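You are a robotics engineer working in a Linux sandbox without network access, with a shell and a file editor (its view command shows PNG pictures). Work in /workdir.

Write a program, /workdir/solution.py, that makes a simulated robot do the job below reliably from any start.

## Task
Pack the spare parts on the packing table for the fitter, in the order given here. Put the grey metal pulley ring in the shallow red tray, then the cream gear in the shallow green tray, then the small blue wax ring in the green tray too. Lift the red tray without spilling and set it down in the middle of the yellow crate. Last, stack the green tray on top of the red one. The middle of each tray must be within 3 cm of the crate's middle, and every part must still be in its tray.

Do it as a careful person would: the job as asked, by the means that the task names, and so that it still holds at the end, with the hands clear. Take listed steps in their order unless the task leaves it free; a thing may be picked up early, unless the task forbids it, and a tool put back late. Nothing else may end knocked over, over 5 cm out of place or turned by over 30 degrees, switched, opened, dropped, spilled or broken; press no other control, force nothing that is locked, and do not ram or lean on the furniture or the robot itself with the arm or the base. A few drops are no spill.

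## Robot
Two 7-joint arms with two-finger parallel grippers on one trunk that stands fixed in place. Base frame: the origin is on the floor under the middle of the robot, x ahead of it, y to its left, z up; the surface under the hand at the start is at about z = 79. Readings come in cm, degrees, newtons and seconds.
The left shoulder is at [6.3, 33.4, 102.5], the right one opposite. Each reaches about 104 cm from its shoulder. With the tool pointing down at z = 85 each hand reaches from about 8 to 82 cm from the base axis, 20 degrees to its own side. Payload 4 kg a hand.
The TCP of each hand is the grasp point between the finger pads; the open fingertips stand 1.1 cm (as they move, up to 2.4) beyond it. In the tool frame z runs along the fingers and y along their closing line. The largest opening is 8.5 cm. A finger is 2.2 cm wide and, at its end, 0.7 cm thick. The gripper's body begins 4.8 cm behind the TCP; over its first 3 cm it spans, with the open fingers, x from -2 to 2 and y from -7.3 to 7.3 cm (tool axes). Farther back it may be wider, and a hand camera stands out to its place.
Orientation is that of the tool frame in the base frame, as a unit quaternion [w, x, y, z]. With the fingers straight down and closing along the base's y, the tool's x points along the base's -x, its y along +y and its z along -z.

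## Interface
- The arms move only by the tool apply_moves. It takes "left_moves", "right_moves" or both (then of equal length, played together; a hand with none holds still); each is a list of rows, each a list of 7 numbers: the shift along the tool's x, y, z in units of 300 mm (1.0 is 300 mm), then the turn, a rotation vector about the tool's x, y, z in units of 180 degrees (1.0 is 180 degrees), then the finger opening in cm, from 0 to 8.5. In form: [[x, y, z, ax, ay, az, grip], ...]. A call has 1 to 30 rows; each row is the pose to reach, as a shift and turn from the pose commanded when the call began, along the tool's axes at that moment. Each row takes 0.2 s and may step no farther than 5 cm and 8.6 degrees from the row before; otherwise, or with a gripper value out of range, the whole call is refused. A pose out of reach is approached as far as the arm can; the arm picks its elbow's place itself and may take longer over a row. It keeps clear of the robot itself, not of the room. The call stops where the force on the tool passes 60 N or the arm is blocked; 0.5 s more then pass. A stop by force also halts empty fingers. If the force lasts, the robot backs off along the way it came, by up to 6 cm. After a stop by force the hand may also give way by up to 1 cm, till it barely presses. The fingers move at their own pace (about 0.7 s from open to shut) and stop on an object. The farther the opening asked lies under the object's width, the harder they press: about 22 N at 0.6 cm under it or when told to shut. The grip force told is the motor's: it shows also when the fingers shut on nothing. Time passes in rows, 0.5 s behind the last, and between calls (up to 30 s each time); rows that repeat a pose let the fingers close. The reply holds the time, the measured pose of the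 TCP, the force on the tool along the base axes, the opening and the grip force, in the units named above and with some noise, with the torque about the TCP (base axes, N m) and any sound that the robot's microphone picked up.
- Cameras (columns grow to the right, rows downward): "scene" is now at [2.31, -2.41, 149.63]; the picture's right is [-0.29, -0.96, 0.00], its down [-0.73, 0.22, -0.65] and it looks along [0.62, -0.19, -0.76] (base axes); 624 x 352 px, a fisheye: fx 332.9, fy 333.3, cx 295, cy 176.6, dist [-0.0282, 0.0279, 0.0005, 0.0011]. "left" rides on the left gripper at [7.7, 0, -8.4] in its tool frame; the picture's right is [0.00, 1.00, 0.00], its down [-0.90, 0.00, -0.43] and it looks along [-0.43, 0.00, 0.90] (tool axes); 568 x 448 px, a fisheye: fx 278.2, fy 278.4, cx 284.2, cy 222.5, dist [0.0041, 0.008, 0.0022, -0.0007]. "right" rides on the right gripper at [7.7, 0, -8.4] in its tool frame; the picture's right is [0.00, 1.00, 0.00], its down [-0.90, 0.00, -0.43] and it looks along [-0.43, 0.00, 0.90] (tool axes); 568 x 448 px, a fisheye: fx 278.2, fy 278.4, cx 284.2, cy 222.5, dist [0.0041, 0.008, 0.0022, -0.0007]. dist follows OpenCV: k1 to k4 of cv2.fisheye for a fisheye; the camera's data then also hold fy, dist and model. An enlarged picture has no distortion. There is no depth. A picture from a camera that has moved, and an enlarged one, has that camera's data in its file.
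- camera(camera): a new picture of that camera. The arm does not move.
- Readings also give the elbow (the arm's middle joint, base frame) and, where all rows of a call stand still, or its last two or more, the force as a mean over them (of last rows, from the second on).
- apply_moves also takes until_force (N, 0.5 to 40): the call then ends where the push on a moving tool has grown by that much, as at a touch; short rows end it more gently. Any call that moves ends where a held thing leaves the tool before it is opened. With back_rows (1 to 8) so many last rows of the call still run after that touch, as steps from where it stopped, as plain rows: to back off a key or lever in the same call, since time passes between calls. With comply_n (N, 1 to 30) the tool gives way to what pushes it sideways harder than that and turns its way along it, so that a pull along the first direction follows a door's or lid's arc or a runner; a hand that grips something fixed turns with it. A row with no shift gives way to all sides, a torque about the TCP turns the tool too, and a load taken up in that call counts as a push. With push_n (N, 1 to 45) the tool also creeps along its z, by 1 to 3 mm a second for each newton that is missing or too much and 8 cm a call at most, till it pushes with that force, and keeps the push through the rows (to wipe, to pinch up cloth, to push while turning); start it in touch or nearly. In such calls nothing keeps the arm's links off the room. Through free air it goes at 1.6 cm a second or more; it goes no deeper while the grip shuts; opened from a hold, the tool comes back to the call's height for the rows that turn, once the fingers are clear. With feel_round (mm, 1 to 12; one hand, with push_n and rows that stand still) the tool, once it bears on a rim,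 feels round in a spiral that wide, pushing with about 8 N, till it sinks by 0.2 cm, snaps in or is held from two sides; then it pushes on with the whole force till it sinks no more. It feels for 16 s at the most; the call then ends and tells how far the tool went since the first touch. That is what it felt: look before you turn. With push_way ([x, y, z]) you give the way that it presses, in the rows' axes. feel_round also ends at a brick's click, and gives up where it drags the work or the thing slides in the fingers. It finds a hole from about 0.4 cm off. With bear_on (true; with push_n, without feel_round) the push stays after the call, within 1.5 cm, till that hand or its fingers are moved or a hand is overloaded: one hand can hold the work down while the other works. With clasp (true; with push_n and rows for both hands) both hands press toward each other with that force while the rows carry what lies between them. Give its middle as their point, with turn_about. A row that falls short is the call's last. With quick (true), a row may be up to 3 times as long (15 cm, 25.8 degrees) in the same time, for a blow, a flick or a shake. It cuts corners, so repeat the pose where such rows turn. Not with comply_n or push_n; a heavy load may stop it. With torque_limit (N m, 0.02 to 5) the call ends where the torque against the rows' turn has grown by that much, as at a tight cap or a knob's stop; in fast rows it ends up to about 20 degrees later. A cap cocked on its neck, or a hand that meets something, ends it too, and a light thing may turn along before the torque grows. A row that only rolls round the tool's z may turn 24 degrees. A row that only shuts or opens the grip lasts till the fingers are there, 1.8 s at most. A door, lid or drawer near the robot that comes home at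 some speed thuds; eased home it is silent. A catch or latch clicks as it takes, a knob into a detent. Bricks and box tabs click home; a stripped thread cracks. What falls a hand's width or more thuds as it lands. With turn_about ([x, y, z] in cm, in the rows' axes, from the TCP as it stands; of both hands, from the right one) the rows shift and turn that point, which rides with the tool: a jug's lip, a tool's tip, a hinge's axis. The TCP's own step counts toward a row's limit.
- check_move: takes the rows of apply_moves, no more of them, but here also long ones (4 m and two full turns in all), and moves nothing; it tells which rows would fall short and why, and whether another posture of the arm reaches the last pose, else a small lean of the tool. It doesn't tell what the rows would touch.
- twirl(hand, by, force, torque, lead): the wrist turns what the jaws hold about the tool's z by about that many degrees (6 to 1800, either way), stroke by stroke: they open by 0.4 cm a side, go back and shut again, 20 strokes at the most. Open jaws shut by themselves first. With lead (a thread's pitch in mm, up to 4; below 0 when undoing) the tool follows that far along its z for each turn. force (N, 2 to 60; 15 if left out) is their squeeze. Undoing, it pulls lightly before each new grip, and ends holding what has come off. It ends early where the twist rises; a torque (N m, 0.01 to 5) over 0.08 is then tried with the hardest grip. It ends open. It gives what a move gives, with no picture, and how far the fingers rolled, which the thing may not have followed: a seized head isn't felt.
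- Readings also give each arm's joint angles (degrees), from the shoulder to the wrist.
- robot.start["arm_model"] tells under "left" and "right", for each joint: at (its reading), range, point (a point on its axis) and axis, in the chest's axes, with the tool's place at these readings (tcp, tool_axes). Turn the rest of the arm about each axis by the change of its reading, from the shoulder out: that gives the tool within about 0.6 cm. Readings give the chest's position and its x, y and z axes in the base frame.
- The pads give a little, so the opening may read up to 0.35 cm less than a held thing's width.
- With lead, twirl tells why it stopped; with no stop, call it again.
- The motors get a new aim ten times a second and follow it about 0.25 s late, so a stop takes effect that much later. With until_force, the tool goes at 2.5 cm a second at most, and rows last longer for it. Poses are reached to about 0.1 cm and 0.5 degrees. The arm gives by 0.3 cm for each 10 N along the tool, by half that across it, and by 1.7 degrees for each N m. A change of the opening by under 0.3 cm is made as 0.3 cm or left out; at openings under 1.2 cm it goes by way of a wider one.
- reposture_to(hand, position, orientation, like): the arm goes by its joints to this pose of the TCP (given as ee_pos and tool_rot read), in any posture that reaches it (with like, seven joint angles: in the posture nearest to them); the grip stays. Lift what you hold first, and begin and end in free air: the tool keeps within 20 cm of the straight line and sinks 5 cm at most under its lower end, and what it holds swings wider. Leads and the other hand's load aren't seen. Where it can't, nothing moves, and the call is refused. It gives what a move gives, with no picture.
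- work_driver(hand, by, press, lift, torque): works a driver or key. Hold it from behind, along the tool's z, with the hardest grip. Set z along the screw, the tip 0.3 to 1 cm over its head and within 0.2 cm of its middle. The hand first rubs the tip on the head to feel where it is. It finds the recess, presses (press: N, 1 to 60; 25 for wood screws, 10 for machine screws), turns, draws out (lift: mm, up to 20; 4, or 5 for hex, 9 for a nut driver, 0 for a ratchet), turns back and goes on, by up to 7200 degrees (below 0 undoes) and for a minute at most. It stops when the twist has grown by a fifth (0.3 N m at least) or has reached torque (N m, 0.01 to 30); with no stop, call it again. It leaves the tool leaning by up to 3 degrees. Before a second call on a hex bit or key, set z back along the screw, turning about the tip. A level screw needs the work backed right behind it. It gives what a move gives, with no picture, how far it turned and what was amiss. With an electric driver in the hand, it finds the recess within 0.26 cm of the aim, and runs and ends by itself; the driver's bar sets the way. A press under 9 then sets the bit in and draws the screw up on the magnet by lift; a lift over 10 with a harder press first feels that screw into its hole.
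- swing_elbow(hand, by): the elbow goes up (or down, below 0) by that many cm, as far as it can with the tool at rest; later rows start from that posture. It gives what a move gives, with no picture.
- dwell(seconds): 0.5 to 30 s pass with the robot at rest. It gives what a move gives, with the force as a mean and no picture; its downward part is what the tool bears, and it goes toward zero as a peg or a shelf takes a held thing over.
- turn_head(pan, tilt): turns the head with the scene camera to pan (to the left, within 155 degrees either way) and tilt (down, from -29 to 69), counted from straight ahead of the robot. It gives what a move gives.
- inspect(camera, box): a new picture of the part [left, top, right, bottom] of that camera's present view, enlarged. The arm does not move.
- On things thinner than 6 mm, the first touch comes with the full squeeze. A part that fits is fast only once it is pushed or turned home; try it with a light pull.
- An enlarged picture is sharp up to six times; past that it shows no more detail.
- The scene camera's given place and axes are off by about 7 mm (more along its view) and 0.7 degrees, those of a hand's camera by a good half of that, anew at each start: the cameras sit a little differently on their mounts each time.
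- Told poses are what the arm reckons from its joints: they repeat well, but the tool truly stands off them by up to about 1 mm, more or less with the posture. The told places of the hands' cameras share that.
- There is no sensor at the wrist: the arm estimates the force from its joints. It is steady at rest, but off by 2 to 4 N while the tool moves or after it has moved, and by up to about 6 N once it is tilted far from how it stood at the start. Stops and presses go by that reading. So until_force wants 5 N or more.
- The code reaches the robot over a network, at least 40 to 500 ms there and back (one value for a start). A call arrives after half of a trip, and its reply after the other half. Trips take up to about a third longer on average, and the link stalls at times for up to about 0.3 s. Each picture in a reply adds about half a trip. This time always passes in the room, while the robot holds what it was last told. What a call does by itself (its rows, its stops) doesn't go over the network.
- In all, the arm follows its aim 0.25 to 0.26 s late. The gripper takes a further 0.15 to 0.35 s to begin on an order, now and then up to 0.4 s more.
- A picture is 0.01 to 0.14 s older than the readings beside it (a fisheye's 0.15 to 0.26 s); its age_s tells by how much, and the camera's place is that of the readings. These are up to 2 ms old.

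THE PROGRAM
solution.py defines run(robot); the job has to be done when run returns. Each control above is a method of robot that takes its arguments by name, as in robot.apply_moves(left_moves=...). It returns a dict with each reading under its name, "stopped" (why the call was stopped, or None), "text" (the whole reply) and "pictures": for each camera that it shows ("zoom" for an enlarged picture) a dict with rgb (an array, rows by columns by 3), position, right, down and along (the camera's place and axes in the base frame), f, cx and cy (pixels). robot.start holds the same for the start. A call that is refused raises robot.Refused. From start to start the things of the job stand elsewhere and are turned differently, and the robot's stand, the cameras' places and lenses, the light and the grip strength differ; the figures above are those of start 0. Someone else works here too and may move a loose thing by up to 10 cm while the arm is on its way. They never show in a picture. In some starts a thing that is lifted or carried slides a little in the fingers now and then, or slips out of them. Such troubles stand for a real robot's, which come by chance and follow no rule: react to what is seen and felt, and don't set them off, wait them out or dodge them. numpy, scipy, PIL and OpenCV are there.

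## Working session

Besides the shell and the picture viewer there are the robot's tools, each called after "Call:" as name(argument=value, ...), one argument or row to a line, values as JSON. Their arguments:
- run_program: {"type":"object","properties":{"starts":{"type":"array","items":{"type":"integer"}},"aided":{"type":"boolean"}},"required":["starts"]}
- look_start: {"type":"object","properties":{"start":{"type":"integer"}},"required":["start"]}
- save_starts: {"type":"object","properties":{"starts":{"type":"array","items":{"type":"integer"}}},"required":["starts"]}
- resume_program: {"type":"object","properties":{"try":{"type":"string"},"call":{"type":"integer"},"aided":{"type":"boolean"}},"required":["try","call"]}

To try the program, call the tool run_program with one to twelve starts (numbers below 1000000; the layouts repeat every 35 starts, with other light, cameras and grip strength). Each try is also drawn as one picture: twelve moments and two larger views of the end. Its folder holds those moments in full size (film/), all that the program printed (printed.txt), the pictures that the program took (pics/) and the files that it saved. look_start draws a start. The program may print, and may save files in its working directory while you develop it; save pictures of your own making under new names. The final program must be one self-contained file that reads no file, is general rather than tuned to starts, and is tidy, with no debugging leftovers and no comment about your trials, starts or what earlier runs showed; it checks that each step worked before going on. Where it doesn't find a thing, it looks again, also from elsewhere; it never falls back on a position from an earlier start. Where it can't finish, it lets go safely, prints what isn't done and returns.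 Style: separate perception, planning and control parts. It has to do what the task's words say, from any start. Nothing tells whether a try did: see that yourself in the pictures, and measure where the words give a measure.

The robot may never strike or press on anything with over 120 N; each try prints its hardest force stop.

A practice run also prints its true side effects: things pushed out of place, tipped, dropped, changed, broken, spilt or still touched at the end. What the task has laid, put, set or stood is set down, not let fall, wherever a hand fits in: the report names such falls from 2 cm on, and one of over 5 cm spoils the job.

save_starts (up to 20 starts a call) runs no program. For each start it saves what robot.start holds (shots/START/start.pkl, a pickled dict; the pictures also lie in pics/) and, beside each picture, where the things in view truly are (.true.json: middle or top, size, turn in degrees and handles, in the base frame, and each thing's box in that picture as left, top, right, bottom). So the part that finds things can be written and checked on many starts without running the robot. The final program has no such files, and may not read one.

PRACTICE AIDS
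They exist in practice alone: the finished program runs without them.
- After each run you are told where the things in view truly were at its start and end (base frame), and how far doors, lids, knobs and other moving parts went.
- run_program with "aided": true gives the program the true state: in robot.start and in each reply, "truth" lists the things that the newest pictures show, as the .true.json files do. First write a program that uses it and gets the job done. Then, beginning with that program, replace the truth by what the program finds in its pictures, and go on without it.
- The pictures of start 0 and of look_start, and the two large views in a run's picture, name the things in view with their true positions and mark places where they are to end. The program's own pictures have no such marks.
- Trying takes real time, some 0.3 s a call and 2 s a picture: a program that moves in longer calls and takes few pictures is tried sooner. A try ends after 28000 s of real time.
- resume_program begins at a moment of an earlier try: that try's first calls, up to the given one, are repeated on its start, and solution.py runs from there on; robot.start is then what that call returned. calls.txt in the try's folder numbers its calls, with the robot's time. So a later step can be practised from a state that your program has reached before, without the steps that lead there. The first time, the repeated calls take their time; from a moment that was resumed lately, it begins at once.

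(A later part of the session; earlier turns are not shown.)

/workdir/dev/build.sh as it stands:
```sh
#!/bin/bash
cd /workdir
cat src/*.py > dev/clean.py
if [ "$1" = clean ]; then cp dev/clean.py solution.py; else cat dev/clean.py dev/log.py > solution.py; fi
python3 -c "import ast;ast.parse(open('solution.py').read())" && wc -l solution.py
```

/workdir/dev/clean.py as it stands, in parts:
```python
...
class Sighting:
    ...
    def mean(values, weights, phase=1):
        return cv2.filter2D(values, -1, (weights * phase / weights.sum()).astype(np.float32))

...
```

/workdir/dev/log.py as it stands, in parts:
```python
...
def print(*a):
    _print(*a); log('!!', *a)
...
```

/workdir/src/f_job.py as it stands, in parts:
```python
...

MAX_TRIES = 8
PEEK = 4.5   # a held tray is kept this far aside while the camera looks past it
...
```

```bash
cd /workdir && python3 - <<'EOF'
import glob,re
import numpy as np
for pat in ('runs/02[3-7]_*','runs/028_*'):
    out={}
    for d in sorted(glob.glob(pat)):
        try: L=open(d+'/dev.txt').read().splitlines()
        except: continue
        plan=None;prev=None
        for l in L:
            m=re.match(r'\s+plan (.*?): ',l)
            if m: plan=m.group(1)
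            m=re.match(r'#\d+ t\S+ \w rows (\d+)( G)? -> \[(.*?)\].* w (\S+) gf (\S+) F \[(.*?)\] (STOP)?',l)
            if m:
                cur=(int(m.group(1)),bool(m.group(2)),np.array(m.group(3).split(),float),float(m.group(4)),float(m.group(5)),np.array(m.group(6).split(','),float),m.group(7))
                if prev and prev[1] and cur[0]==1 and prev[4]==0 and cur[4]>10 and plan and 'tray' not in plan:
                    out.setdefault(plan,[]).append((cur[5][2]-prev[5][2],cur[2][2]-prev[2][2],bool(prev[6])))
                prev=cur
    print(pat)
    for k,v in out.items():
        v=np.array(v); print('  ',k,len(v),'dFz mean %.1f max %.1f'%(v[:,0].mean(),v[:,0].max()),'dz mean %.2f max %.2f'%(v[:,1].mean(),v[:,1].max()),'stops',v[:,2].sum())
EOF
grep -h "^#\|^!!\|plan\|spot pulley" runs/028_start108/dev.txt | sed -n 22,75p | sed -e 's/q \[[^]]*\]//' -e 's/; the commanded pose is now the measured one//' -e 's/roll.*model[^)]*)//' | cut -c1-220
```

```text
runs/02[3-7]_*
   pulley ring 20 dFz mean 0.0 max 1.5 dz mean 0.04 max 0.07 stops 0.0
   gear 23 dFz mean -0.0 max 2.1 dz mean 0.04 max 0.10 stops 0.0
   wax ring 21 dFz mean -0.0 max 1.1 dz mean 0.02 max 0.09 stops 0.0
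runs/028_*
   pulley ring 16 dFz mean 0.4 max 2.0 dz mean 0.04 max 0.12 stops 0.0
   gear 14 dFz mean 0.2 max 1.5 dz mean 0.06 max 0.11 stops 0.0
   wax ring 12 dFz mean 0.2 max 2.8 dz mean 0.02 max 0.05 stops 0.0
#21 camera {'camera': 'left'}
     spot pulley ring by left: [71.95 33.62 79.  ] h-0.0 tilt0.0 ERR [0.05 0.02 0.  ] truetilt 0 [0.6, 0.6, 0.51] cpu 0.1
     plan pulley ring: left at [71.95 33.62 80.36] h180 tilt0 open 8.5 room 3.3 clutter 7298 cpu 0.0
#22 t55.0 L rows 9 -> [71.88 33.61 85.37] h-180 tilt0  w 8.51 gf 0 F [-1.4, 0.8, 2.7]    
#23 camera {'camera': 'left'}
     spot pulley ring by left: [71.94 33.64 79.  ] h-0.0 tilt0.0 ERR [0.04 0.04 0.  ] truetilt 0 [0.7, 0.7, 0.68] cpu 0.1
#24 t58.4 L rows 12 G -> [72.02 33.63 80.31] h180 tilt0  w 8.51 gf 0 F [0.5, 1.7, 2.0]    
#25 t60.1 L rows 1 -> [72.03 33.6  80.35] h180 tilt0  w 7.96 gf 32 F [0.5, 2.0, 2.1]    
#26 t62.0 L rows 26 -> [71.45 34.35 87.35] h-180 tilt0  w 4.80 gf 2 F [-0.1, 1.5, 1.3] STOP ['stopped in row 6 (left hand): the held thing left the tool']  HELD [-1.86 -2.52  7.36] tilt 0
!! The pulley ring: it slipped out of the fingers.
#27 t62.8 L rows 1 -> [71.46 34.37 87.36] h-180 tilt0  w 0.00 gf 26 F [-0.4, 1.9, 0.8]    HELD [-1.87 -2.5   7.37] tilt 0
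#28 t64.7 L rows 1 -> [71.46 34.37 87.35] h-180 tilt0  w 8.47 gf 0 F [-0.2, 1.9, 0.8]    
#29 t67.1 L rows 9 -> [67.18 34.29 97.63] h-179 tilt8  w 8.47 gf 0 F [-0.7, 0.6, 1.3]    
#30 camera {'camera': 'left'}
     spot pulley ring by left: [69.59 36.93 79.  ] h-0.0 tilt0.0 ERR [-0.01  0.03  0.  ] truetilt 0 [0.61, 0.61, 0.53] cpu 0.1
     plan pulley ring: left at [69.59 36.93 80.36] h105 tilt0 open 8.5 room 2.8 clutter 7275 cpu 0.1
#31 t71.7 L rows 17 -> [69.57 36.89 85.28] h105 tilt0  w 8.47 gf 0 F [-1.5, 1.9, 1.7]    
#32 camera {'camera': 'left'}
     spot pulley ring by left: [69.73 36.82 79.  ] h-0.0 tilt0.0 ERR [ 0.13 -0.08  0.  ] truetilt 0 [0.69, 0.69, 0.66] cpu 0.1
#33 t75.0 L rows 11 G -> [69.69 36.85 80.37] h105 tilt0  w 8.47 gf 0 F [-1.0, 1.2, 0.5]    
#34 t76.7 L rows 1 -> [69.77 36.83 80.4 ] h105 tilt0  w 8.01 gf 33 F [-0.2, 2.7, 0.2]    
#35 t78.3 L rows 28 -> [69.54 36.93 88.37] h105 tilt0  w 4.73 gf 2 F [-0.7, 1.5, 1.9] STOP ['stopped in row 6 (left hand): the held thing left the tool']  HELD [-0.05 -0.46  8.37] tilt 0
!! The pulley ring: it slipped out of the fingers.
#36 t79.1 L rows 1 -> [69.55 36.94 88.35] h105 tilt0  w 0.00 gf 25 F [-0.3, 0.8, 1.2]    HELD [-0.04 -0.45  8.35] tilt 0
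#37 t80.9 L rows 1 -> [69.55 36.94 88.36] h105 tilt0  w 8.47 gf 0 F [-0.2, 0.9, 1.3]    
#38 t85.0 L rows 17 -> [66.02 36.71 97.74] h-176 tilt5  w 8.47 gf 0 F [-0.6, 0.5, 1.9]    
#39 camera {'camera': 'left'}
     spot pulley ring by left: [70.1  37.15 79.  ] h-0.0 tilt0.0 ERR [0.1  0.05 0.  ] truetilt 0 [0.6, 0.6, 0.54] cpu 0.1
     plan pulley ring: left at [70.1  37.15 80.36] h105 tilt0 open 8.5 room 3.0 clutter 7354 cpu 0.1
#40 t89.5 L rows 17 -> [70.17 37.13 85.36] h105 tilt0  w 8.47 gf 0 F [-1.6, 0.5, 1.6]    
#41 camera {'camera': 'left'}
     spot pulley ring by left: [70.14 37.03 79.  ] h-0.0 tilt0.0 ERR [ 0.14 -0.07  0.  ] truetilt 0 [0.67, 0.67, 0.64] cpu 0.1
#42 t93.0 L rows 12 G -> [70.13 37.01 80.37] h105 tilt0  w 8.47 gf 0 F [-2.7, 0.8, 0.6]    
#43 t94.7 L rows 1 -> [70.09 37.06 80.37] h105 tilt0  w 8.01 gf 33 F [-1.3, -0.5, 1.8]    
#44 t97.4 L rows 28 -> [60.79 45.82 89.26] h120 tilt0  w 2.29 gf 2 F [0.6, 0.8, 0.2] STOP ['heard: thud', 'stopped in row 10 (left hand): the held thing left the tool']  HELD [ 4.89 -1.9   9.28] tilt 0
!! The pulley ring: it slipped out of the fingers.
#45 t98.3 L rows 1 -> [60.8  45.82 89.24] h120 tilt0  w 0.00 gf 25 F [-0.2, 0.4, 2.2]    HELD [ 4.89 -1.89  9.26] tilt 0
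#46 t100.1 L rows 1 -> [60.8  45.82 89.23] h120 tilt0  w 8.51 gf 0 F [-0.2, 0.3, 2.3]    
#47 t104.1 L rows 17 -> [58.85 45.32 98.09] h-167 tilt0  w 8.51 gf 0 F [-0.6, 0.1, 0.6]    
#48 camera {'camera': 'left'}
     spot pulley ring by left: [64.89 42.51 79.  ] h-0.0 tilt0.0 ERR [-0.01  0.01  0.  ] truetilt 0 [0.6, 0.6, 0.5] cpu 0.1
     plan pulley ring: left at [64.89 42.51 80.36] h150 tilt0 open 8.5 room 2.9 clutter 7358 cpu 0.0
#49 t108.2 L rows 14 -> [64.87 42.62 85.33] h150 tilt0  w 8.51 gf 0 F [-0.5, 1.1, 1.4]    
#50 camera {'camera': 'left'}
     spot pulley ring by left: [64.97 42.53 79.  ] h-0.0 tilt0.0 ERR [0.07 0.03 0.  ] truetilt 0 [0.7, 0.7, 0.64] cpu 0.1
#51 t111.4 L rows 11 G -> [65.02 42.46 80.32] h150 tilt0  w 8.51 gf 0 F [-0.2, 0.5, 1.2]    
#52 t113.1 L rows 1 -> [65.02 42.45 80.4 ] h150 tilt0  w 7.77 gf 32 F [-0.7, 0.1, 0.0]    
#53 t118.1 L rows 22 -> [28.61 54.46 87.23] h-165 tilt0  w 7.77 gf 32 F [-1.4, -0.5, -2.2]    HELD [-0.12  0.03  0.43] tilt 0
#54 camera {'camera': 'left'}
#55 camera {'camera': 'scene'}
#56 t120.3 L rows 4 -> [28.73 54.58 83.74] h-165 tilt0  w 7.77 gf 32 F [-1.6, -0.1, 0.5]    HELD [-0.15  0.04  0.44] tilt 0
#57 t122.8 L rows 9 G -> [28.75 54.51 80.78] h-165 tilt0  w 7.77 gf 32 F [-1.5, 1.0, 2.7] STOP   HELD [-0.15 -0.03  0.38] tilt 0
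#58 t124.0 L rows 1 -> [28.75 54.51 80.77] h-165 tilt0  w 8.51 gf 0 F [-1.5, 1.3, 1.9]    
#59 t127.3 L rows 13 -> [27.26 53.22 98.44] h-137 tilt0  w 8.51 gf 0 F [-0.7, 1.8, 1.4]    
```

```bash
cd /workdir && for s in 32 8 28 26; do echo "== $s"; grep -h "^#.*rows\|^!!\|in hand" runs/028_start$s/dev.txt | grep -B7 -A3 "^!! The .* tray" | sed -e 's/q \[[^]]*\]//' -e 's/; the commanded pose is now the measured one//' -e 's/roll.*model[^)]*)//' -e 's/scores.*//' | cut -c1-200; done
```

```text
== 32
#96 t180.8 L rows 30 -> [ 27.73  51.81 106.02] h-135 tilt0  w 2.97 gf 0 F [0.5, 1.0, -0.5]    
#97 t181.6 L rows 1 -> [ 27.8   51.81 106.04] h-135 tilt0  w 2.97 gf 0 F [1.3, 0.1, -1.0]    
#98 t184.8 R rows 13 -> [ 52.56 -51.43  99.48] h158 tilt0  w 6.21 gf 0 F [-1.8, -0.2, 0.1]    
#100 t188.2 R rows 10 -> [ 54.38 -62.19  87.21] h180 tilt0  w 3.00 gf 0 F [-1.0, -0.3, -0.9]    
#102 t191.3 R rows 11 G -> [ 54.42 -62.31  82.29] h180 tilt0  w 3.00 gf 0 F [-1.8, 0.5, 0.4]    
#103 t192.7 R rows 1 -> [ 54.4  -62.34  82.41] h180 tilt0  w 1.17 gf 38 F [-2.2, 0.2, 0.0]    
#104 t194.3 R rows 5 -> [ 54.47 -62.32  85.48] h180 tilt0  w 0.00 gf 30 F [-1.5, 0.9, -2.8] STOP ['stopped in row 5 (right hand): the held thing left the tool']  HELD [ -0.02 -10.2    4.82] tilt 0
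!! The green tray: it slipped out of the fingers.
#105 t195.1 R rows 1 -> [ 54.47 -62.32  85.48] h180 tilt0  w 0.00 gf 30 F [-1.5, 0.9, -2.8]    HELD [ -0.02 -10.2    4.82] tilt 0
#106 t196.5 R rows 1 -> [ 54.47 -62.31  85.48] h180 tilt0  w 3.00 gf 0 F [-1.5, 0.9, -2.9]    
#107 t199.3 R rows 11 -> [ 52.67 -51.33  99.53] h159 tilt0  w 3.00 gf 0 F [-0.9, 0.4, -1.8]    
== 8
#79 t207.7 L rows 1 -> [46.95 36.72 82.3 ] h-180 tilt0  w 1.20 gf 31 F [-0.4, -4.0, 0.5]    
#80 t210.2 L rows 5 -> [46.95 36.74 85.47] h-180 tilt0  w 1.20 gf 31 F [-0.4, -1.4, -1.0]    HELD [-0.01 10.14  1.87] tilt 1
#81 t212.1 L rows 5 -> [46.94 36.64 88.5 ] h-180 tilt0  w 1.44 gf 31 F [0.5, -1.7, 0.2]    HELD [-0.19  9.51  5.26] tilt 15
     in hand red tray: shift [-0.13  0.07  0.86] turn [15.68 -0.2  -0.08] tilt 15.3 ERR [0.06 0.03 0.05] yaw 0.4 truetilt 16 
#84 t215.9 L rows 5 -> [47.02 36.88 86.14] h180 tilt3  w 1.39 gf 30 F [1.8, -2.0, -0.6]    HELD [-0.25  9.73  4.53] tilt 8
#85 t218.6 L rows 9 G -> [47.14 36.77 83.35] h180 tilt4  w 1.25 gf 31 F [0.7, -0.1, 0.1] STOP   HELD [-0.24 10.06  3.36] tilt 0
#86 t220.2 L rows 1 -> [47.16 36.73 83.38] h180 tilt4  w 3.05 gf 0 F [-0.3, 0.1, 1.5]    
!! The red tray: it tipped as it was lifted.
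#87 t223.3 L rows 11 -> [44.91 26.72 99.47] h171 tilt0  w 3.05 gf 0 F [0.5, -1.0, 1.7]    
#89 t228.9 L rows 18 -> [39.84 26.41 87.29] h90 tilt0  w 3.05 gf 0 F [-1.1, -0.7, 2.1]    
#91 t232.9 L rows 11 G -> [39.72 26.35 82.28] h90 tilt0  w 3.05 gf 0 F [-1.7, -1.5, 1.0]    
== 28
#112 t237.4 R rows 5 -> [ 57.09 -59.58  88.55] h-180 tilt0  w 1.15 gf 29 F [0.0, -0.5, -2.9]    HELD [ -0.01 -10.17   1.73] tilt 1
#113 t239.2 R rows 5 -> [ 57.13 -59.5   91.66] h-180 tilt1  w 1.15 gf 29 F [-0.6, -0.8, -1.9]    HELD [ -0.01 -10.18   1.78] tilt 1
#114 t241.0 R rows 5 -> [ 57.06 -59.53  94.77] h-180 tilt0  w 1.64 gf 29 F [0.1, -1.1, -0.9]    HELD [-0.03 -7.48  7.92] tilt 36
     in hand green tray: shift [ 0.   -0.22  0.66] turn [-36.48  -0.28  -0.2 ] tilt 36.1 ERR [-0.02  0.01 -0.06] yaw 0.2 truetilt 36 
#117 t245.3 R rows 11 -> [ 57.17 -59.76  85.77] h-180 tilt3  w 1.37 gf 29 F [-1.3, -0.7, 0.0]    HELD [-0.04 -9.82  4.37] tilt 7
#118 t247.8 R rows 9 G -> [ 57.18 -59.8   83.21] h-180 tilt4  w 1.24 gf 29 F [-0.8, -0.4, 1.2] STOP   HELD [ -0.09 -10.11   2.89] tilt 2
#119 t249.4 R rows 1 -> [ 57.19 -59.7   83.2 ] h-180 tilt4  w 3.01 gf 0 F [-0.1, -0.7, 0.6]    
!! The green tray: it tipped as it was lifted.
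#120 t252.3 R rows 11 -> [ 55.31 -48.77  99.54] h162 tilt0  w 3.01 gf 0 F [-0.4, -1.7, -1.3]    
#122 t257.3 R rows 16 -> [ 49.98 -49.5   87.27] h90 tilt0  w 3.01 gf 0 F [0.8, -0.3, 1.1]    
#124 t260.9 R rows 11 G -> [ 49.83 -49.53  82.25] h90 tilt0  w 3.01 gf 0 F [-0.4, -0.2, 1.3]    
== 26
#111 t196.0 R rows 1 -> [ 55.08 -50.94  82.29] h180 tilt0  w 1.16 gf 40 F [-0.8, -0.5, 1.8]    
#112 t197.5 R rows 5 -> [ 55.1  -50.94  85.44] h180 tilt0  w 1.16 gf 40 F [0.0, 0.5, -1.3]    HELD [ 0.02 10.17  1.68] tilt 1
#113 t199.4 R rows 5 -> [ 55.02 -50.93  88.59] h180 tilt0  w 1.48 gf 40 F [-0.7, 0.9, -1.7]    HELD [0.04 9.34 4.85] tilt 18
     in hand green tray: shift [ 0.08 -0.04  0.12] turn [18.23  0.25 -0.05] tilt 17.9 ERR [0.07 0.18 0.16] yaw -0.2 truetilt 18 
#116 t201.7 R rows 6 -> [ 55.03 -50.96  85.36] h180 tilt4  w 1.36 gf 40 F [-0.2, 0.3, 0.0]    HELD [0.02 9.79 3.85] tilt 8
#117 t204.1 R rows 9 G -> [ 55.01 -51.02  82.62] h180 tilt4  w 1.20 gf 40 F [-1.3, 1.2, 4.4] STOP   HELD [ 0.03 10.14  2.26] tilt 2
#118 t205.3 R rows 1 -> [ 55.01 -51.02  82.62] h180 tilt4  w 3.00 gf 0 F [-0.9, 1.2, 2.5]    
!! The green tray: it tipped as it was lifted.
#119 t208.4 R rows 13 -> [ 53.4  -60.11  99.52] h150 tilt0  w 3.00 gf 0 F [-0.5, 0.2, 0.6]    
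#121 t212.6 R rows 15 -> [ 47.84 -61.21  87.31] h90 tilt0  w 3.00 gf 0 F [-1.0, 0.4, 1.9]    
#123 t215.8 R rows 12 G -> [ 47.88 -61.27  82.26] h90 tilt0  w 3.00 gf 0 F [-0.2, 0.9, 2.2]    
```

```bash
cd /workdir && sed -i 's/^MAX_TRIES = 8/MAX_TRIES = 10/' src/f_job.py && dev/build.sh clean && cp solution.py dev/clean_v2.py && grep -n -i "truth\|debug\|inject\|open(\|pickle\|start [0-9]\|trial\|earlier run\|TODO" solution.py; python3 -m pyflakes solution.py 2>&1 | head; awk 'length>120' solution.py | wc -l; python3 - <<'EOF'
import ast,re
s=open('/workdir/solution.py').read()
t=ast.parse(s)
names=[n.name for n in ast.walk(t) if isinstance(n,(ast.FunctionDef,ast.ClassDef))]
names+=[x.id for n in t.body if isinstance(n,ast.Assign) for tg in n.targets for x in ast.walk(tg) if isinstance(x,ast.Name)]
print('unused:',[n for n in set(names) if len(re.findall(r'\b'+n+r'\b',s))<2])
EOF
md5sum solution.py
```

```text
1467 solution.py
python3.13: No module named pyflakes
0
unused: ['__matmul__']
ce7a9d75f7955b30129cfb85ae3cafed  solution.py
```

Call:
run_program(
  starts=[300,301,302,303,304,305,306,307,308,309,310,311],
)

```text
start 300: the program ran to its end; ended at 265 s after 144 calls; force stops 0; side effects: none; picture: runs/029_start300/film.png
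truly, at the start (base frame, cm): bare pulley middle [73.2, 45.8, 80.0], turned -9.0 degrees; failed sample tray top [49.1, 64.8, 79.4], turned -90.0 degrees; nylon change gear middle [50.8, -27.9, 80.1], turned 51.0 degrees; passed sample tray top [32.8, -34.0, 79.4], turned -90.0 degrees; wax ring middle [25.4, -11.8, 79.8], turned 129.0 degrees; failed sample tray middle [49.1, 64.8, 80.7], turned -90.0 degrees; steamed yarn crate top [41.4, 15.6, 79.4], turned -27.0 degrees; passed sample tray middle [32.8, -34.0, 80.7], turned -90.0 degrees; steamed yarn crate middle [41.4, 15.6, 84.0], turned -27.0 degrees; cartridge fuse middle [63.0, 56.8, 79.5], turned -90.0 degrees
truly, at the end (base frame, cm): bare pulley middle [41.4, 15.5, 80.8], turned -126.0 degrees; failed sample tray top [41.5, 15.6, 79.8], turned 153.0 degrees; nylon change gear middle [44.0, 14.3, 84.4], turned 99.0 degrees; passed sample tray top [41.4, 15.6, 83.3], turned -27.0 degrees; wax ring middle [37.9, 17.3, 84.1], turned 133.0 degrees; failed sample tray middle [41.5, 15.6, 81.1], turned 153.0 degrees; steamed yarn crate top [41.4, 15.6, 79.4], turned -27.0 degrees; passed sample tray middle [41.4, 15.6, 84.6], turned -27.0 degrees; cartridge fuse middle [63.0, 56.8, 79.5], turned -90.0 degrees

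start 301: the program ran to its end; ended at 239 s after 139 calls; force stops 0; side effects: none; picture: runs/029_start301/film.png
truly, at the start (base frame, cm): bare pulley middle [80.1, 25.7, 80.0], turned 149.0 degrees; failed sample tray top [40.5, 32.4, 79.4], turned -90.0 degrees; nylon change gear middle [48.0, -40.6, 80.1], turned 70.0 degrees; passed sample tray top [54.6, -59.2, 79.4], turned -90.0 degrees; wax ring middle [41.9, -55.9, 79.8], turned -87.0 degrees; failed sample tray middle [40.5, 32.4, 80.7], turned -90.0 degrees; steamed yarn crate top [56.5, -14.5, 79.4], turned -20.0 degrees; passed sample tray middle [54.6, -59.2, 80.7], turned -90.0 degrees; steamed yarn crate middle [56.5, -14.5, 84.0], turned -20.0 degrees
truly, at the end (base frame, cm): bare pulley middle [56.7, -14.9, 80.8], turned 54.0 degrees; failed sample tray top [56.7, -14.8, 79.8], turned 160.0 degrees; nylon change gear middle [54.0, -13.7, 84.4], turned 124.0 degrees; passed sample tray top [56.8, -14.8, 83.3], turned -21.0 degrees; wax ring middle [60.5, -16.3, 84.1], turned -78.0 degrees; failed sample tray middle [56.7, -14.8, 81.1], turned 160.0 degrees; steamed yarn crate top [56.5, -14.5, 79.4], turned -20.0 degrees; passed sample tray middle [56.8, -14.8, 84.6], turned -21.0 degrees

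start 302: the program ran to its end; ended at 282 s after 148 calls; force stops 0; side effects: none; picture: runs/029_start302/film.png
truly, at the start (base frame, cm): bare pulley middle [85.3, 40.3, 80.0], turned 124.0 degrees; failed sample tray top [49.9, 71.5, 79.4], turned -90.0 degrees; nylon change gear middle [71.6, -38.2, 80.1], turned -127.0 degrees; passed sample tray top [53.2, -44.4, 79.4], turned -90.0 degrees; wax ring middle [35.8, -35.2, 79.8], turned 41.0 degrees; failed sample tray middle [49.9, 71.5, 80.7], turned -90.0 degrees; steamed yarn crate top [48.7, 9.8, 79.4], turned 92.0 degrees; passed sample tray middle [53.2, -44.4, 80.7], turned -90.0 degrees; steamed yarn crate middle [48.7, 9.8, 84.0], turned 92.0 degrees
truly, at the end (base frame, cm): bare pulley middle [48.7, 9.9, 80.8], turned 141.0 degrees; failed sample tray top [48.7, 9.9, 79.8], turned -87.0 degrees; nylon change gear middle [48.8, 7.0, 84.4], turned -138.0 degrees; passed sample tray top [48.6, 9.9, 83.3], turned -87.0 degrees; wax ring middle [48.3, 13.9, 84.1], turned 15.0 degrees; failed sample tray middle [48.7, 9.9, 81.1], turned -87.0 degrees; steamed yarn crate top [48.7, 9.8, 79.4], turned 92.0 degrees; passed sample tray middle [48.6, 9.9, 84.6], turned -87.0 degrees

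start 303: the program ran to its end; ended at 272 s after 167 calls; force stops 0; side effects: none; picture: runs/029_start303/film.png
truly, at the start (base frame, cm): bare pulley middle [73.6, 33.8, 80.0], turned 30.0 degrees; failed sample tray top [51.9, 36.5, 79.4], turned -90.0 degrees; nylon change gear middle [83.3, -43.1, 80.1], turned -112.0 degrees; passed sample tray top [66.9, -52.3, 79.4], turned -90.0 degrees; wax ring middle [37.4, -42.8, 79.8], turned 153.0 degrees; failed sample tray middle [51.9, 36.5, 80.7], turned -90.0 degrees; steamed yarn crate top [57.8, -1.8, 79.4], turned 62.0 degrees; passed sample tray middle [66.9, -52.3, 80.7], turned -90.0 degrees; steamed yarn crate middle [57.8, -1.8, 84.0], turned 62.0 degrees
truly, at the end (base frame, cm): bare pulley middle [57.9, -1.9, 80.8], turned 0.0 degrees; failed sample tray top [57.7, -1.8, 79.8], turned -118.0 degrees; nylon change gear middle [56.4, -4.3, 84.4], turned -154.0 degrees; passed sample tray top [57.9, -1.7, 83.3], turned -118.0 degrees; wax ring middle [59.7, 1.7, 84.1], turned 73.0 degrees; failed sample tray middle [57.7, -1.8, 81.1], turned -118.0 degrees; steamed yarn crate top [57.8, -1.8, 79.4], turned 62.0 degrees; passed sample tray middle [57.9, -1.7, 84.6], turned -118.0 degrees
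The pulley ring: it slipped out of the fingers.
The gear: something has been moved.

start 304: the program ran to its end; ended at 255 s after 139 calls; force stops 0; side effects: none; picture: runs/029_start304/film.png
truly, at the start (base frame, cm): bare pulley middle [83.5, 28.3, 80.0], turned 128.0 degrees; failed sample tray top [49.0, 46.3, 79.4], turned -90.0 degrees; nylon change gear middle [60.5, -38.3, 80.1], turned -87.0 degrees; passed sample tray top [58.8, -58.6, 79.4], turned -90.0 degrees; wax ring middle [32.1, -24.3, 79.8], turned 42.0 degrees; failed sample tray middle [49.0, 46.3, 80.7], turned -90.0 degrees; steamed yarn crate top [48.1, 3.9, 79.4], turned -177.0 degrees; passed sample tray middle [58.8, -58.6, 80.7], turned -90.0 degrees; cartridge fuse middle [68.0, 40.3, 79.5], turned -90.0 degrees; steamed yarn crate middle [48.1, 3.9, 84.0], turned -177.0 degrees
truly, at the end (base frame, cm): bare pulley middle [48.3, 3.9, 80.8], turned 55.0 degrees; failed sample tray top [48.3, 4.1, 79.8], turned -177.0 degrees; nylon change gear middle [45.4, 4.0, 84.4], turned -23.0 degrees; passed sample tray top [48.4, 4.1, 83.3], turned 3.0 degrees; wax ring middle [52.3, 4.4, 84.1], turned 78.0 degrees; failed sample tray middle [48.3, 4.1, 81.1], turned -177.0 degrees; steamed yarn crate top [48.1, 3.9, 79.4], turned -177.0 degrees; passed sample tray middle [48.4, 4.1, 84.6], turned 3.0 degrees

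start 305: the program ran to its end; ended at 345 s after 185 calls; force stops 0; side effects: none; picture: runs/029_start305/film.png
truly, at the start (base frame, cm): bare pulley middle [90.9, 27.9, 80.0], turned 167.0 degrees; failed sample tray top [28.1, 47.1, 79.4], turned -90.0 degrees; nylon change gear middle [80.8, -32.4, 80.1], turned -83.0 degrees; passed sample tray top [58.4, -45.4, 79.4], turned -90.0 degrees; wax ring middle [35.3, -20.9, 79.8], turned -94.0 degrees; failed sample tray middle [28.1, 47.1, 80.7], turned -90.0 degrees; steamed yarn crate top [43.7, 5.9, 79.4], turned 91.0 degrees; passed sample tray middle [58.4, -45.4, 80.7], turned -90.0 degrees; cartridge fuse middle [70.8, 42.0, 79.5], turned -90.0 degrees; steamed yarn crate middle [43.7, 5.9, 84.0], turned 91.0 degrees; rust yarn ball middle [83.1, 53.9, 83.9]
truly, at the end (base frame, cm): bare pulley middle [43.6, 5.5, 80.8], turned -12.0 degrees; failed sample tray top [43.8, 5.6, 79.8], turned -89.0 degrees; nylon change gear middle [43.8, 8.7, 84.4], turned -115.0 degrees; passed sample tray top [43.8, 5.6, 83.3], turned -89.0 degrees; wax ring middle [43.9, 1.7, 84.1], turned -120.0 degrees; failed sample tray middle [43.8, 5.6, 81.1], turned -89.0 degrees; steamed yarn crate top [43.7, 5.9, 79.4], turned 91.0 degrees; passed sample tray middle [43.8, 5.6, 84.6], turned -89.0 degrees
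The pulley ring: it slipped out of the fingers.
The pulley ring: it slipped out of the fingers.
The pulley ring: it slipped out of the fingers.
The gear: it slipped out of the fingers.

start 306: the program ran to its end; ended at 283 s after 150 calls; force stops 0; side effects: none; picture: runs/029_start306/film.png
truly, at the start (base frame, cm): bare pulley middle [65.1, 31.7, 80.0], turned 91.0 degrees; failed sample tray top [50.0, 41.2, 79.4], turned -90.0 degrees; nylon change gear middle [68.6, -43.1, 80.1], turned 145.0 degrees; passed sample tray top [55.1, -61.2, 79.4], turned -90.0 degrees; wax ring middle [35.7, -53.1, 79.8], turned -142.0 degrees; failed sample tray middle [50.0, 41.2, 80.7], turned -90.0 degrees; steamed yarn crate top [39.3, -19.2, 79.4], turned -99.0 degrees; passed sample tray middle [55.1, -61.2, 80.7], turned -90.0 degrees; steamed yarn crate middle [39.3, -19.2, 84.0], turned -99.0 degrees
truly, at the end (base frame, cm): bare pulley middle [39.1, -19.3, 80.8], turned 97.0 degrees; failed sample tray top [39.1, -19.3, 79.8], turned -99.0 degrees; nylon change gear middle [38.6, -22.3, 84.4], turned 106.0 degrees; passed sample tray top [39.0, -19.4, 83.3], turned -99.0 degrees; wax ring middle [39.6, -15.5, 84.1], turned -151.0 degrees; failed sample tray middle [39.1, -19.3, 81.1], turned -99.0 degrees; steamed yarn crate top [39.3, -19.2, 79.4], turned -99.0 degrees; passed sample tray middle [39.0, -19.4, 84.6], turned -99.0 degrees; steamed yarn crate middle [39.3, -19.2, 84.0], turned -99.0 degrees

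start 307: the program ran to its end; ended at 256 s after 150 calls; force stops 0; side effects: none; picture: runs/029_start307/film.png
truly, at the start (base frame, cm): bare pulley middle [90.2, 24.2, 80.0], turned 48.0 degrees; failed sample tray top [61.7, 54.6, 79.4], turned -90.0 degrees; nylon change gear middle [83.0, -36.5, 80.1], turned 115.0 degrees; passed sample tray top [60.3, -49.6, 79.4], turned -90.0 degrees; wax ring middle [34.4, -38.8, 79.8], turned -82.0 degrees; failed sample tray middle [61.7, 54.6, 80.7], turned -90.0 degrees; steamed yarn crate top [44.3, 5.7, 79.4], turned -177.0 degrees; passed sample tray middle [60.3, -49.6, 80.7], turned -90.0 degrees; steamed yarn crate middle [44.3, 5.7, 84.0], turned -177.0 degrees
truly, at the end (base frame, cm): bare pulley middle [44.1, 5.7, 80.8], turned 7.0 degrees; failed sample tray top [44.1, 5.7, 79.8], turned -176.0 degrees; nylon change gear middle [46.9, 5.8, 84.4], turned -165.0 degrees; passed sample tray top [44.0, 5.6, 83.3], turned 4.0 degrees; wax ring middle [40.0, 5.4, 84.1], turned -18.0 degrees; failed sample tray middle [44.1, 5.7, 81.1], turned -176.0 degrees; steamed yarn crate top [44.3, 5.7, 79.4], turned -177.0 degrees; passed sample tray middle [44.0, 5.6, 84.6], turned 4.0 degrees

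start 308: the program ran to its end; ended at 271 s after 143 calls; force stops 0; side effects: none; picture: runs/029_start308/film.png
truly, at the start (base frame, cm): bare pulley middle [75.5, 26.2, 80.0], turned 157.0 degrees; failed sample tray top [39.1, 54.5, 79.4], turned -90.0 degrees; nylon change gear middle [77.9, -37.1, 80.1], turned 6.0 degrees; passed sample tray top [57.1, -49.3, 79.4], turned -90.0 degrees; wax ring middle [33.0, -42.5, 79.8], turned 146.0 degrees; failed sample tray middle [39.1, 54.5, 80.7], turned -90.0 degrees; steamed yarn crate top [46.4, -5.9, 79.4], turned -18.0 degrees; passed sample tray middle [57.1, -49.3, 80.7], turned -90.0 degrees; steamed yarn crate middle [46.4, -5.9, 84.0], turned -18.0 degrees; cartridge fuse middle [63.0, 38.4, 79.5], turned -90.0 degrees
truly, at the end (base frame, cm): bare pulley middle [46.6, -6.0, 80.8], turned 79.0 degrees; failed sample tray top [46.7, -5.9, 79.8], turned 162.0 degrees; nylon change gear middle [49.5, -6.9, 84.4], turned 34.0 degrees; passed sample tray top [46.6, -6.0, 83.3], turned -18.0 degrees; wax ring middle [42.8, -4.8, 84.1], turned -156.0 degrees; failed sample tray middle [46.7, -5.9, 81.1], turned 162.0 degrees; steamed yarn crate top [46.4, -5.9, 79.4], turned -18.0 degrees; passed sample tray middle [46.6, -6.0, 84.6], turned -18.0 degrees

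start 309: the program ran to its end; ended at 239 s after 136 calls; force stops 0; side effects: none; picture: runs/029_start309/film.png
truly, at the start (base frame, cm): bare pulley middle [74.4, 41.1, 80.0], turned 4.0 degrees; failed sample tray top [36.8, 37.4, 79.4], turned -90.0 degrees; nylon change gear middle [75.7, -45.0, 80.1], turned -8.0 degrees; passed sample tray top [33.6, -56.8, 79.4], turned -90.0 degrees; wax ring middle [46.7, -39.7, 79.8], turned 128.0 degrees; failed sample tray middle [36.8, 37.4, 80.7], turned -90.0 degrees; steamed yarn crate top [51.6, -8.6, 79.4], turned 21.0 degrees; passed sample tray middle [33.6, -56.8, 80.7], turned -90.0 degrees; steamed yarn crate middle [51.6, -8.6, 84.0], turned 21.0 degrees; cartridge fuse middle [68.0, 33.3, 79.5], turned -90.0 degrees; rust yarn ball middle [87.9, 8.5, 83.9]
truly, at the end (base frame, cm): bare pulley middle [52.0, -9.1, 80.8], turned -66.0 degrees; failed sample tray top [51.9, -8.9, 79.8], turned -159.0 degrees; nylon change gear middle [49.3, -9.7, 84.4], turned 73.0 degrees; passed sample tray top [52.1, -8.8, 83.3], turned 21.0 degrees; wax ring middle [55.7, -7.3, 84.1], turned -167.0 degrees; failed sample tray middle [51.9, -8.9, 81.1], turned -159.0 degrees; steamed yarn crate top [51.6, -8.6, 79.4], turned 21.0 degrees; passed sample tray middle [52.1, -8.8, 84.6], turned 21.0 degrees

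start 310: the program ran to its end; ended at 284 s after 159 calls; force stops 0; side effects: none; picture: runs/029_start310/film.png
truly, at the start (base frame, cm): bare pulley middle [70.7, 31.2, 80.0], turned 59.0 degrees; failed sample tray top [30.3, 62.0, 79.4], turned -90.0 degrees; nylon change gear middle [67.2, -17.4, 80.1], turned 179.0 degrees; passed sample tray top [44.4, -36.9, 79.4], turned -90.0 degrees; wax ring middle [30.3, -31.6, 79.8], turned 150.0 degrees; failed sample tray middle [30.3, 62.0, 80.7], turned -90.0 degrees; steamed yarn crate top [38.7, 24.1, 79.4], turned -108.0 degrees; passed sample tray middle [44.4, -36.9, 80.7], turned -90.0 degrees; steamed yarn crate middle [38.7, 24.1, 84.0], turned -108.0 degrees
truly, at the end (base frame, cm): bare pulley middle [38.6, 24.0, 80.8], turned 85.0 degrees; failed sample tray top [38.6, 23.9, 79.8], turned -108.0 degrees; nylon change gear middle [37.6, 21.1, 84.4], turned 117.0 degrees; passed sample tray top [38.6, 24.1, 83.3], turned -108.0 degrees; wax ring middle [39.8, 27.7, 84.1], turned 103.0 degrees; failed sample tray middle [38.6, 23.9, 81.1], turned -108.0 degrees; steamed yarn crate top [38.7, 24.1, 79.4], turned -108.0 degrees; passed sample tray middle [38.6, 24.1, 84.6], turned -108.0 degrees; steamed yarn crate middle [38.7, 24.1, 84.0], turned -108.0 degrees; cartridge fuse middle [63.0, 46.6, 79.5], turned -90.0 degrees

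start 311: the program ran to its end; ended at 250 s after 143 calls; force stops 0; side effects: none; picture: runs/029_start311/film.png
truly, at the start (base frame, cm): bare pulley middle [87.9, 35.1, 80.0], turned 168.0 degrees; failed sample tray top [38.0, 42.7, 79.4], turned -90.0 degrees; nylon change gear middle [39.6, -35.6, 80.1], turned 14.0 degrees; passed sample tray top [52.4, -36.3, 79.4], turned -90.0 degrees; wax ring middle [29.7, -32.2, 79.8], turned -149.0 degrees; failed sample tray middle [38.0, 42.7, 80.7], turned -90.0 degrees; steamed yarn crate top [49.6, 2.9, 79.4], turned 25.0 degrees; passed sample tray middle [52.4, -36.3, 80.7], turned -90.0 degrees; cartridge fuse middle [63.0, 48.1, 79.5], turned -90.0 degrees; steamed yarn crate middle [49.6, 2.9, 84.0], turned 25.0 degrees; rust yarn ball middle [83.1, 53.9, 83.9]
truly, at the end (base frame, cm): bare pulley middle [49.7, 2.8, 80.8], turned 59.0 degrees; failed sample tray top [49.8, 2.9, 79.8], turned -155.0 degrees; nylon change gear middle [47.1, 1.8, 84.4], turned -95.0 degrees; passed sample tray top [49.8, 3.0, 83.3], turned -154.0 degrees; wax ring middle [53.3, 5.0, 84.1], turned 58.0 degrees; failed sample tray middle [49.8, 2.9, 81.1], turned -155.0 degrees; steamed yarn crate top [49.6, 2.9, 79.4], turned 25.0 degrees; passed sample tray middle [49.8, 3.0, 84.6], turned -154.0 degrees; cartridge fuse middle [63.0, 48.1, 79.5], turned -90.0 degrees
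```

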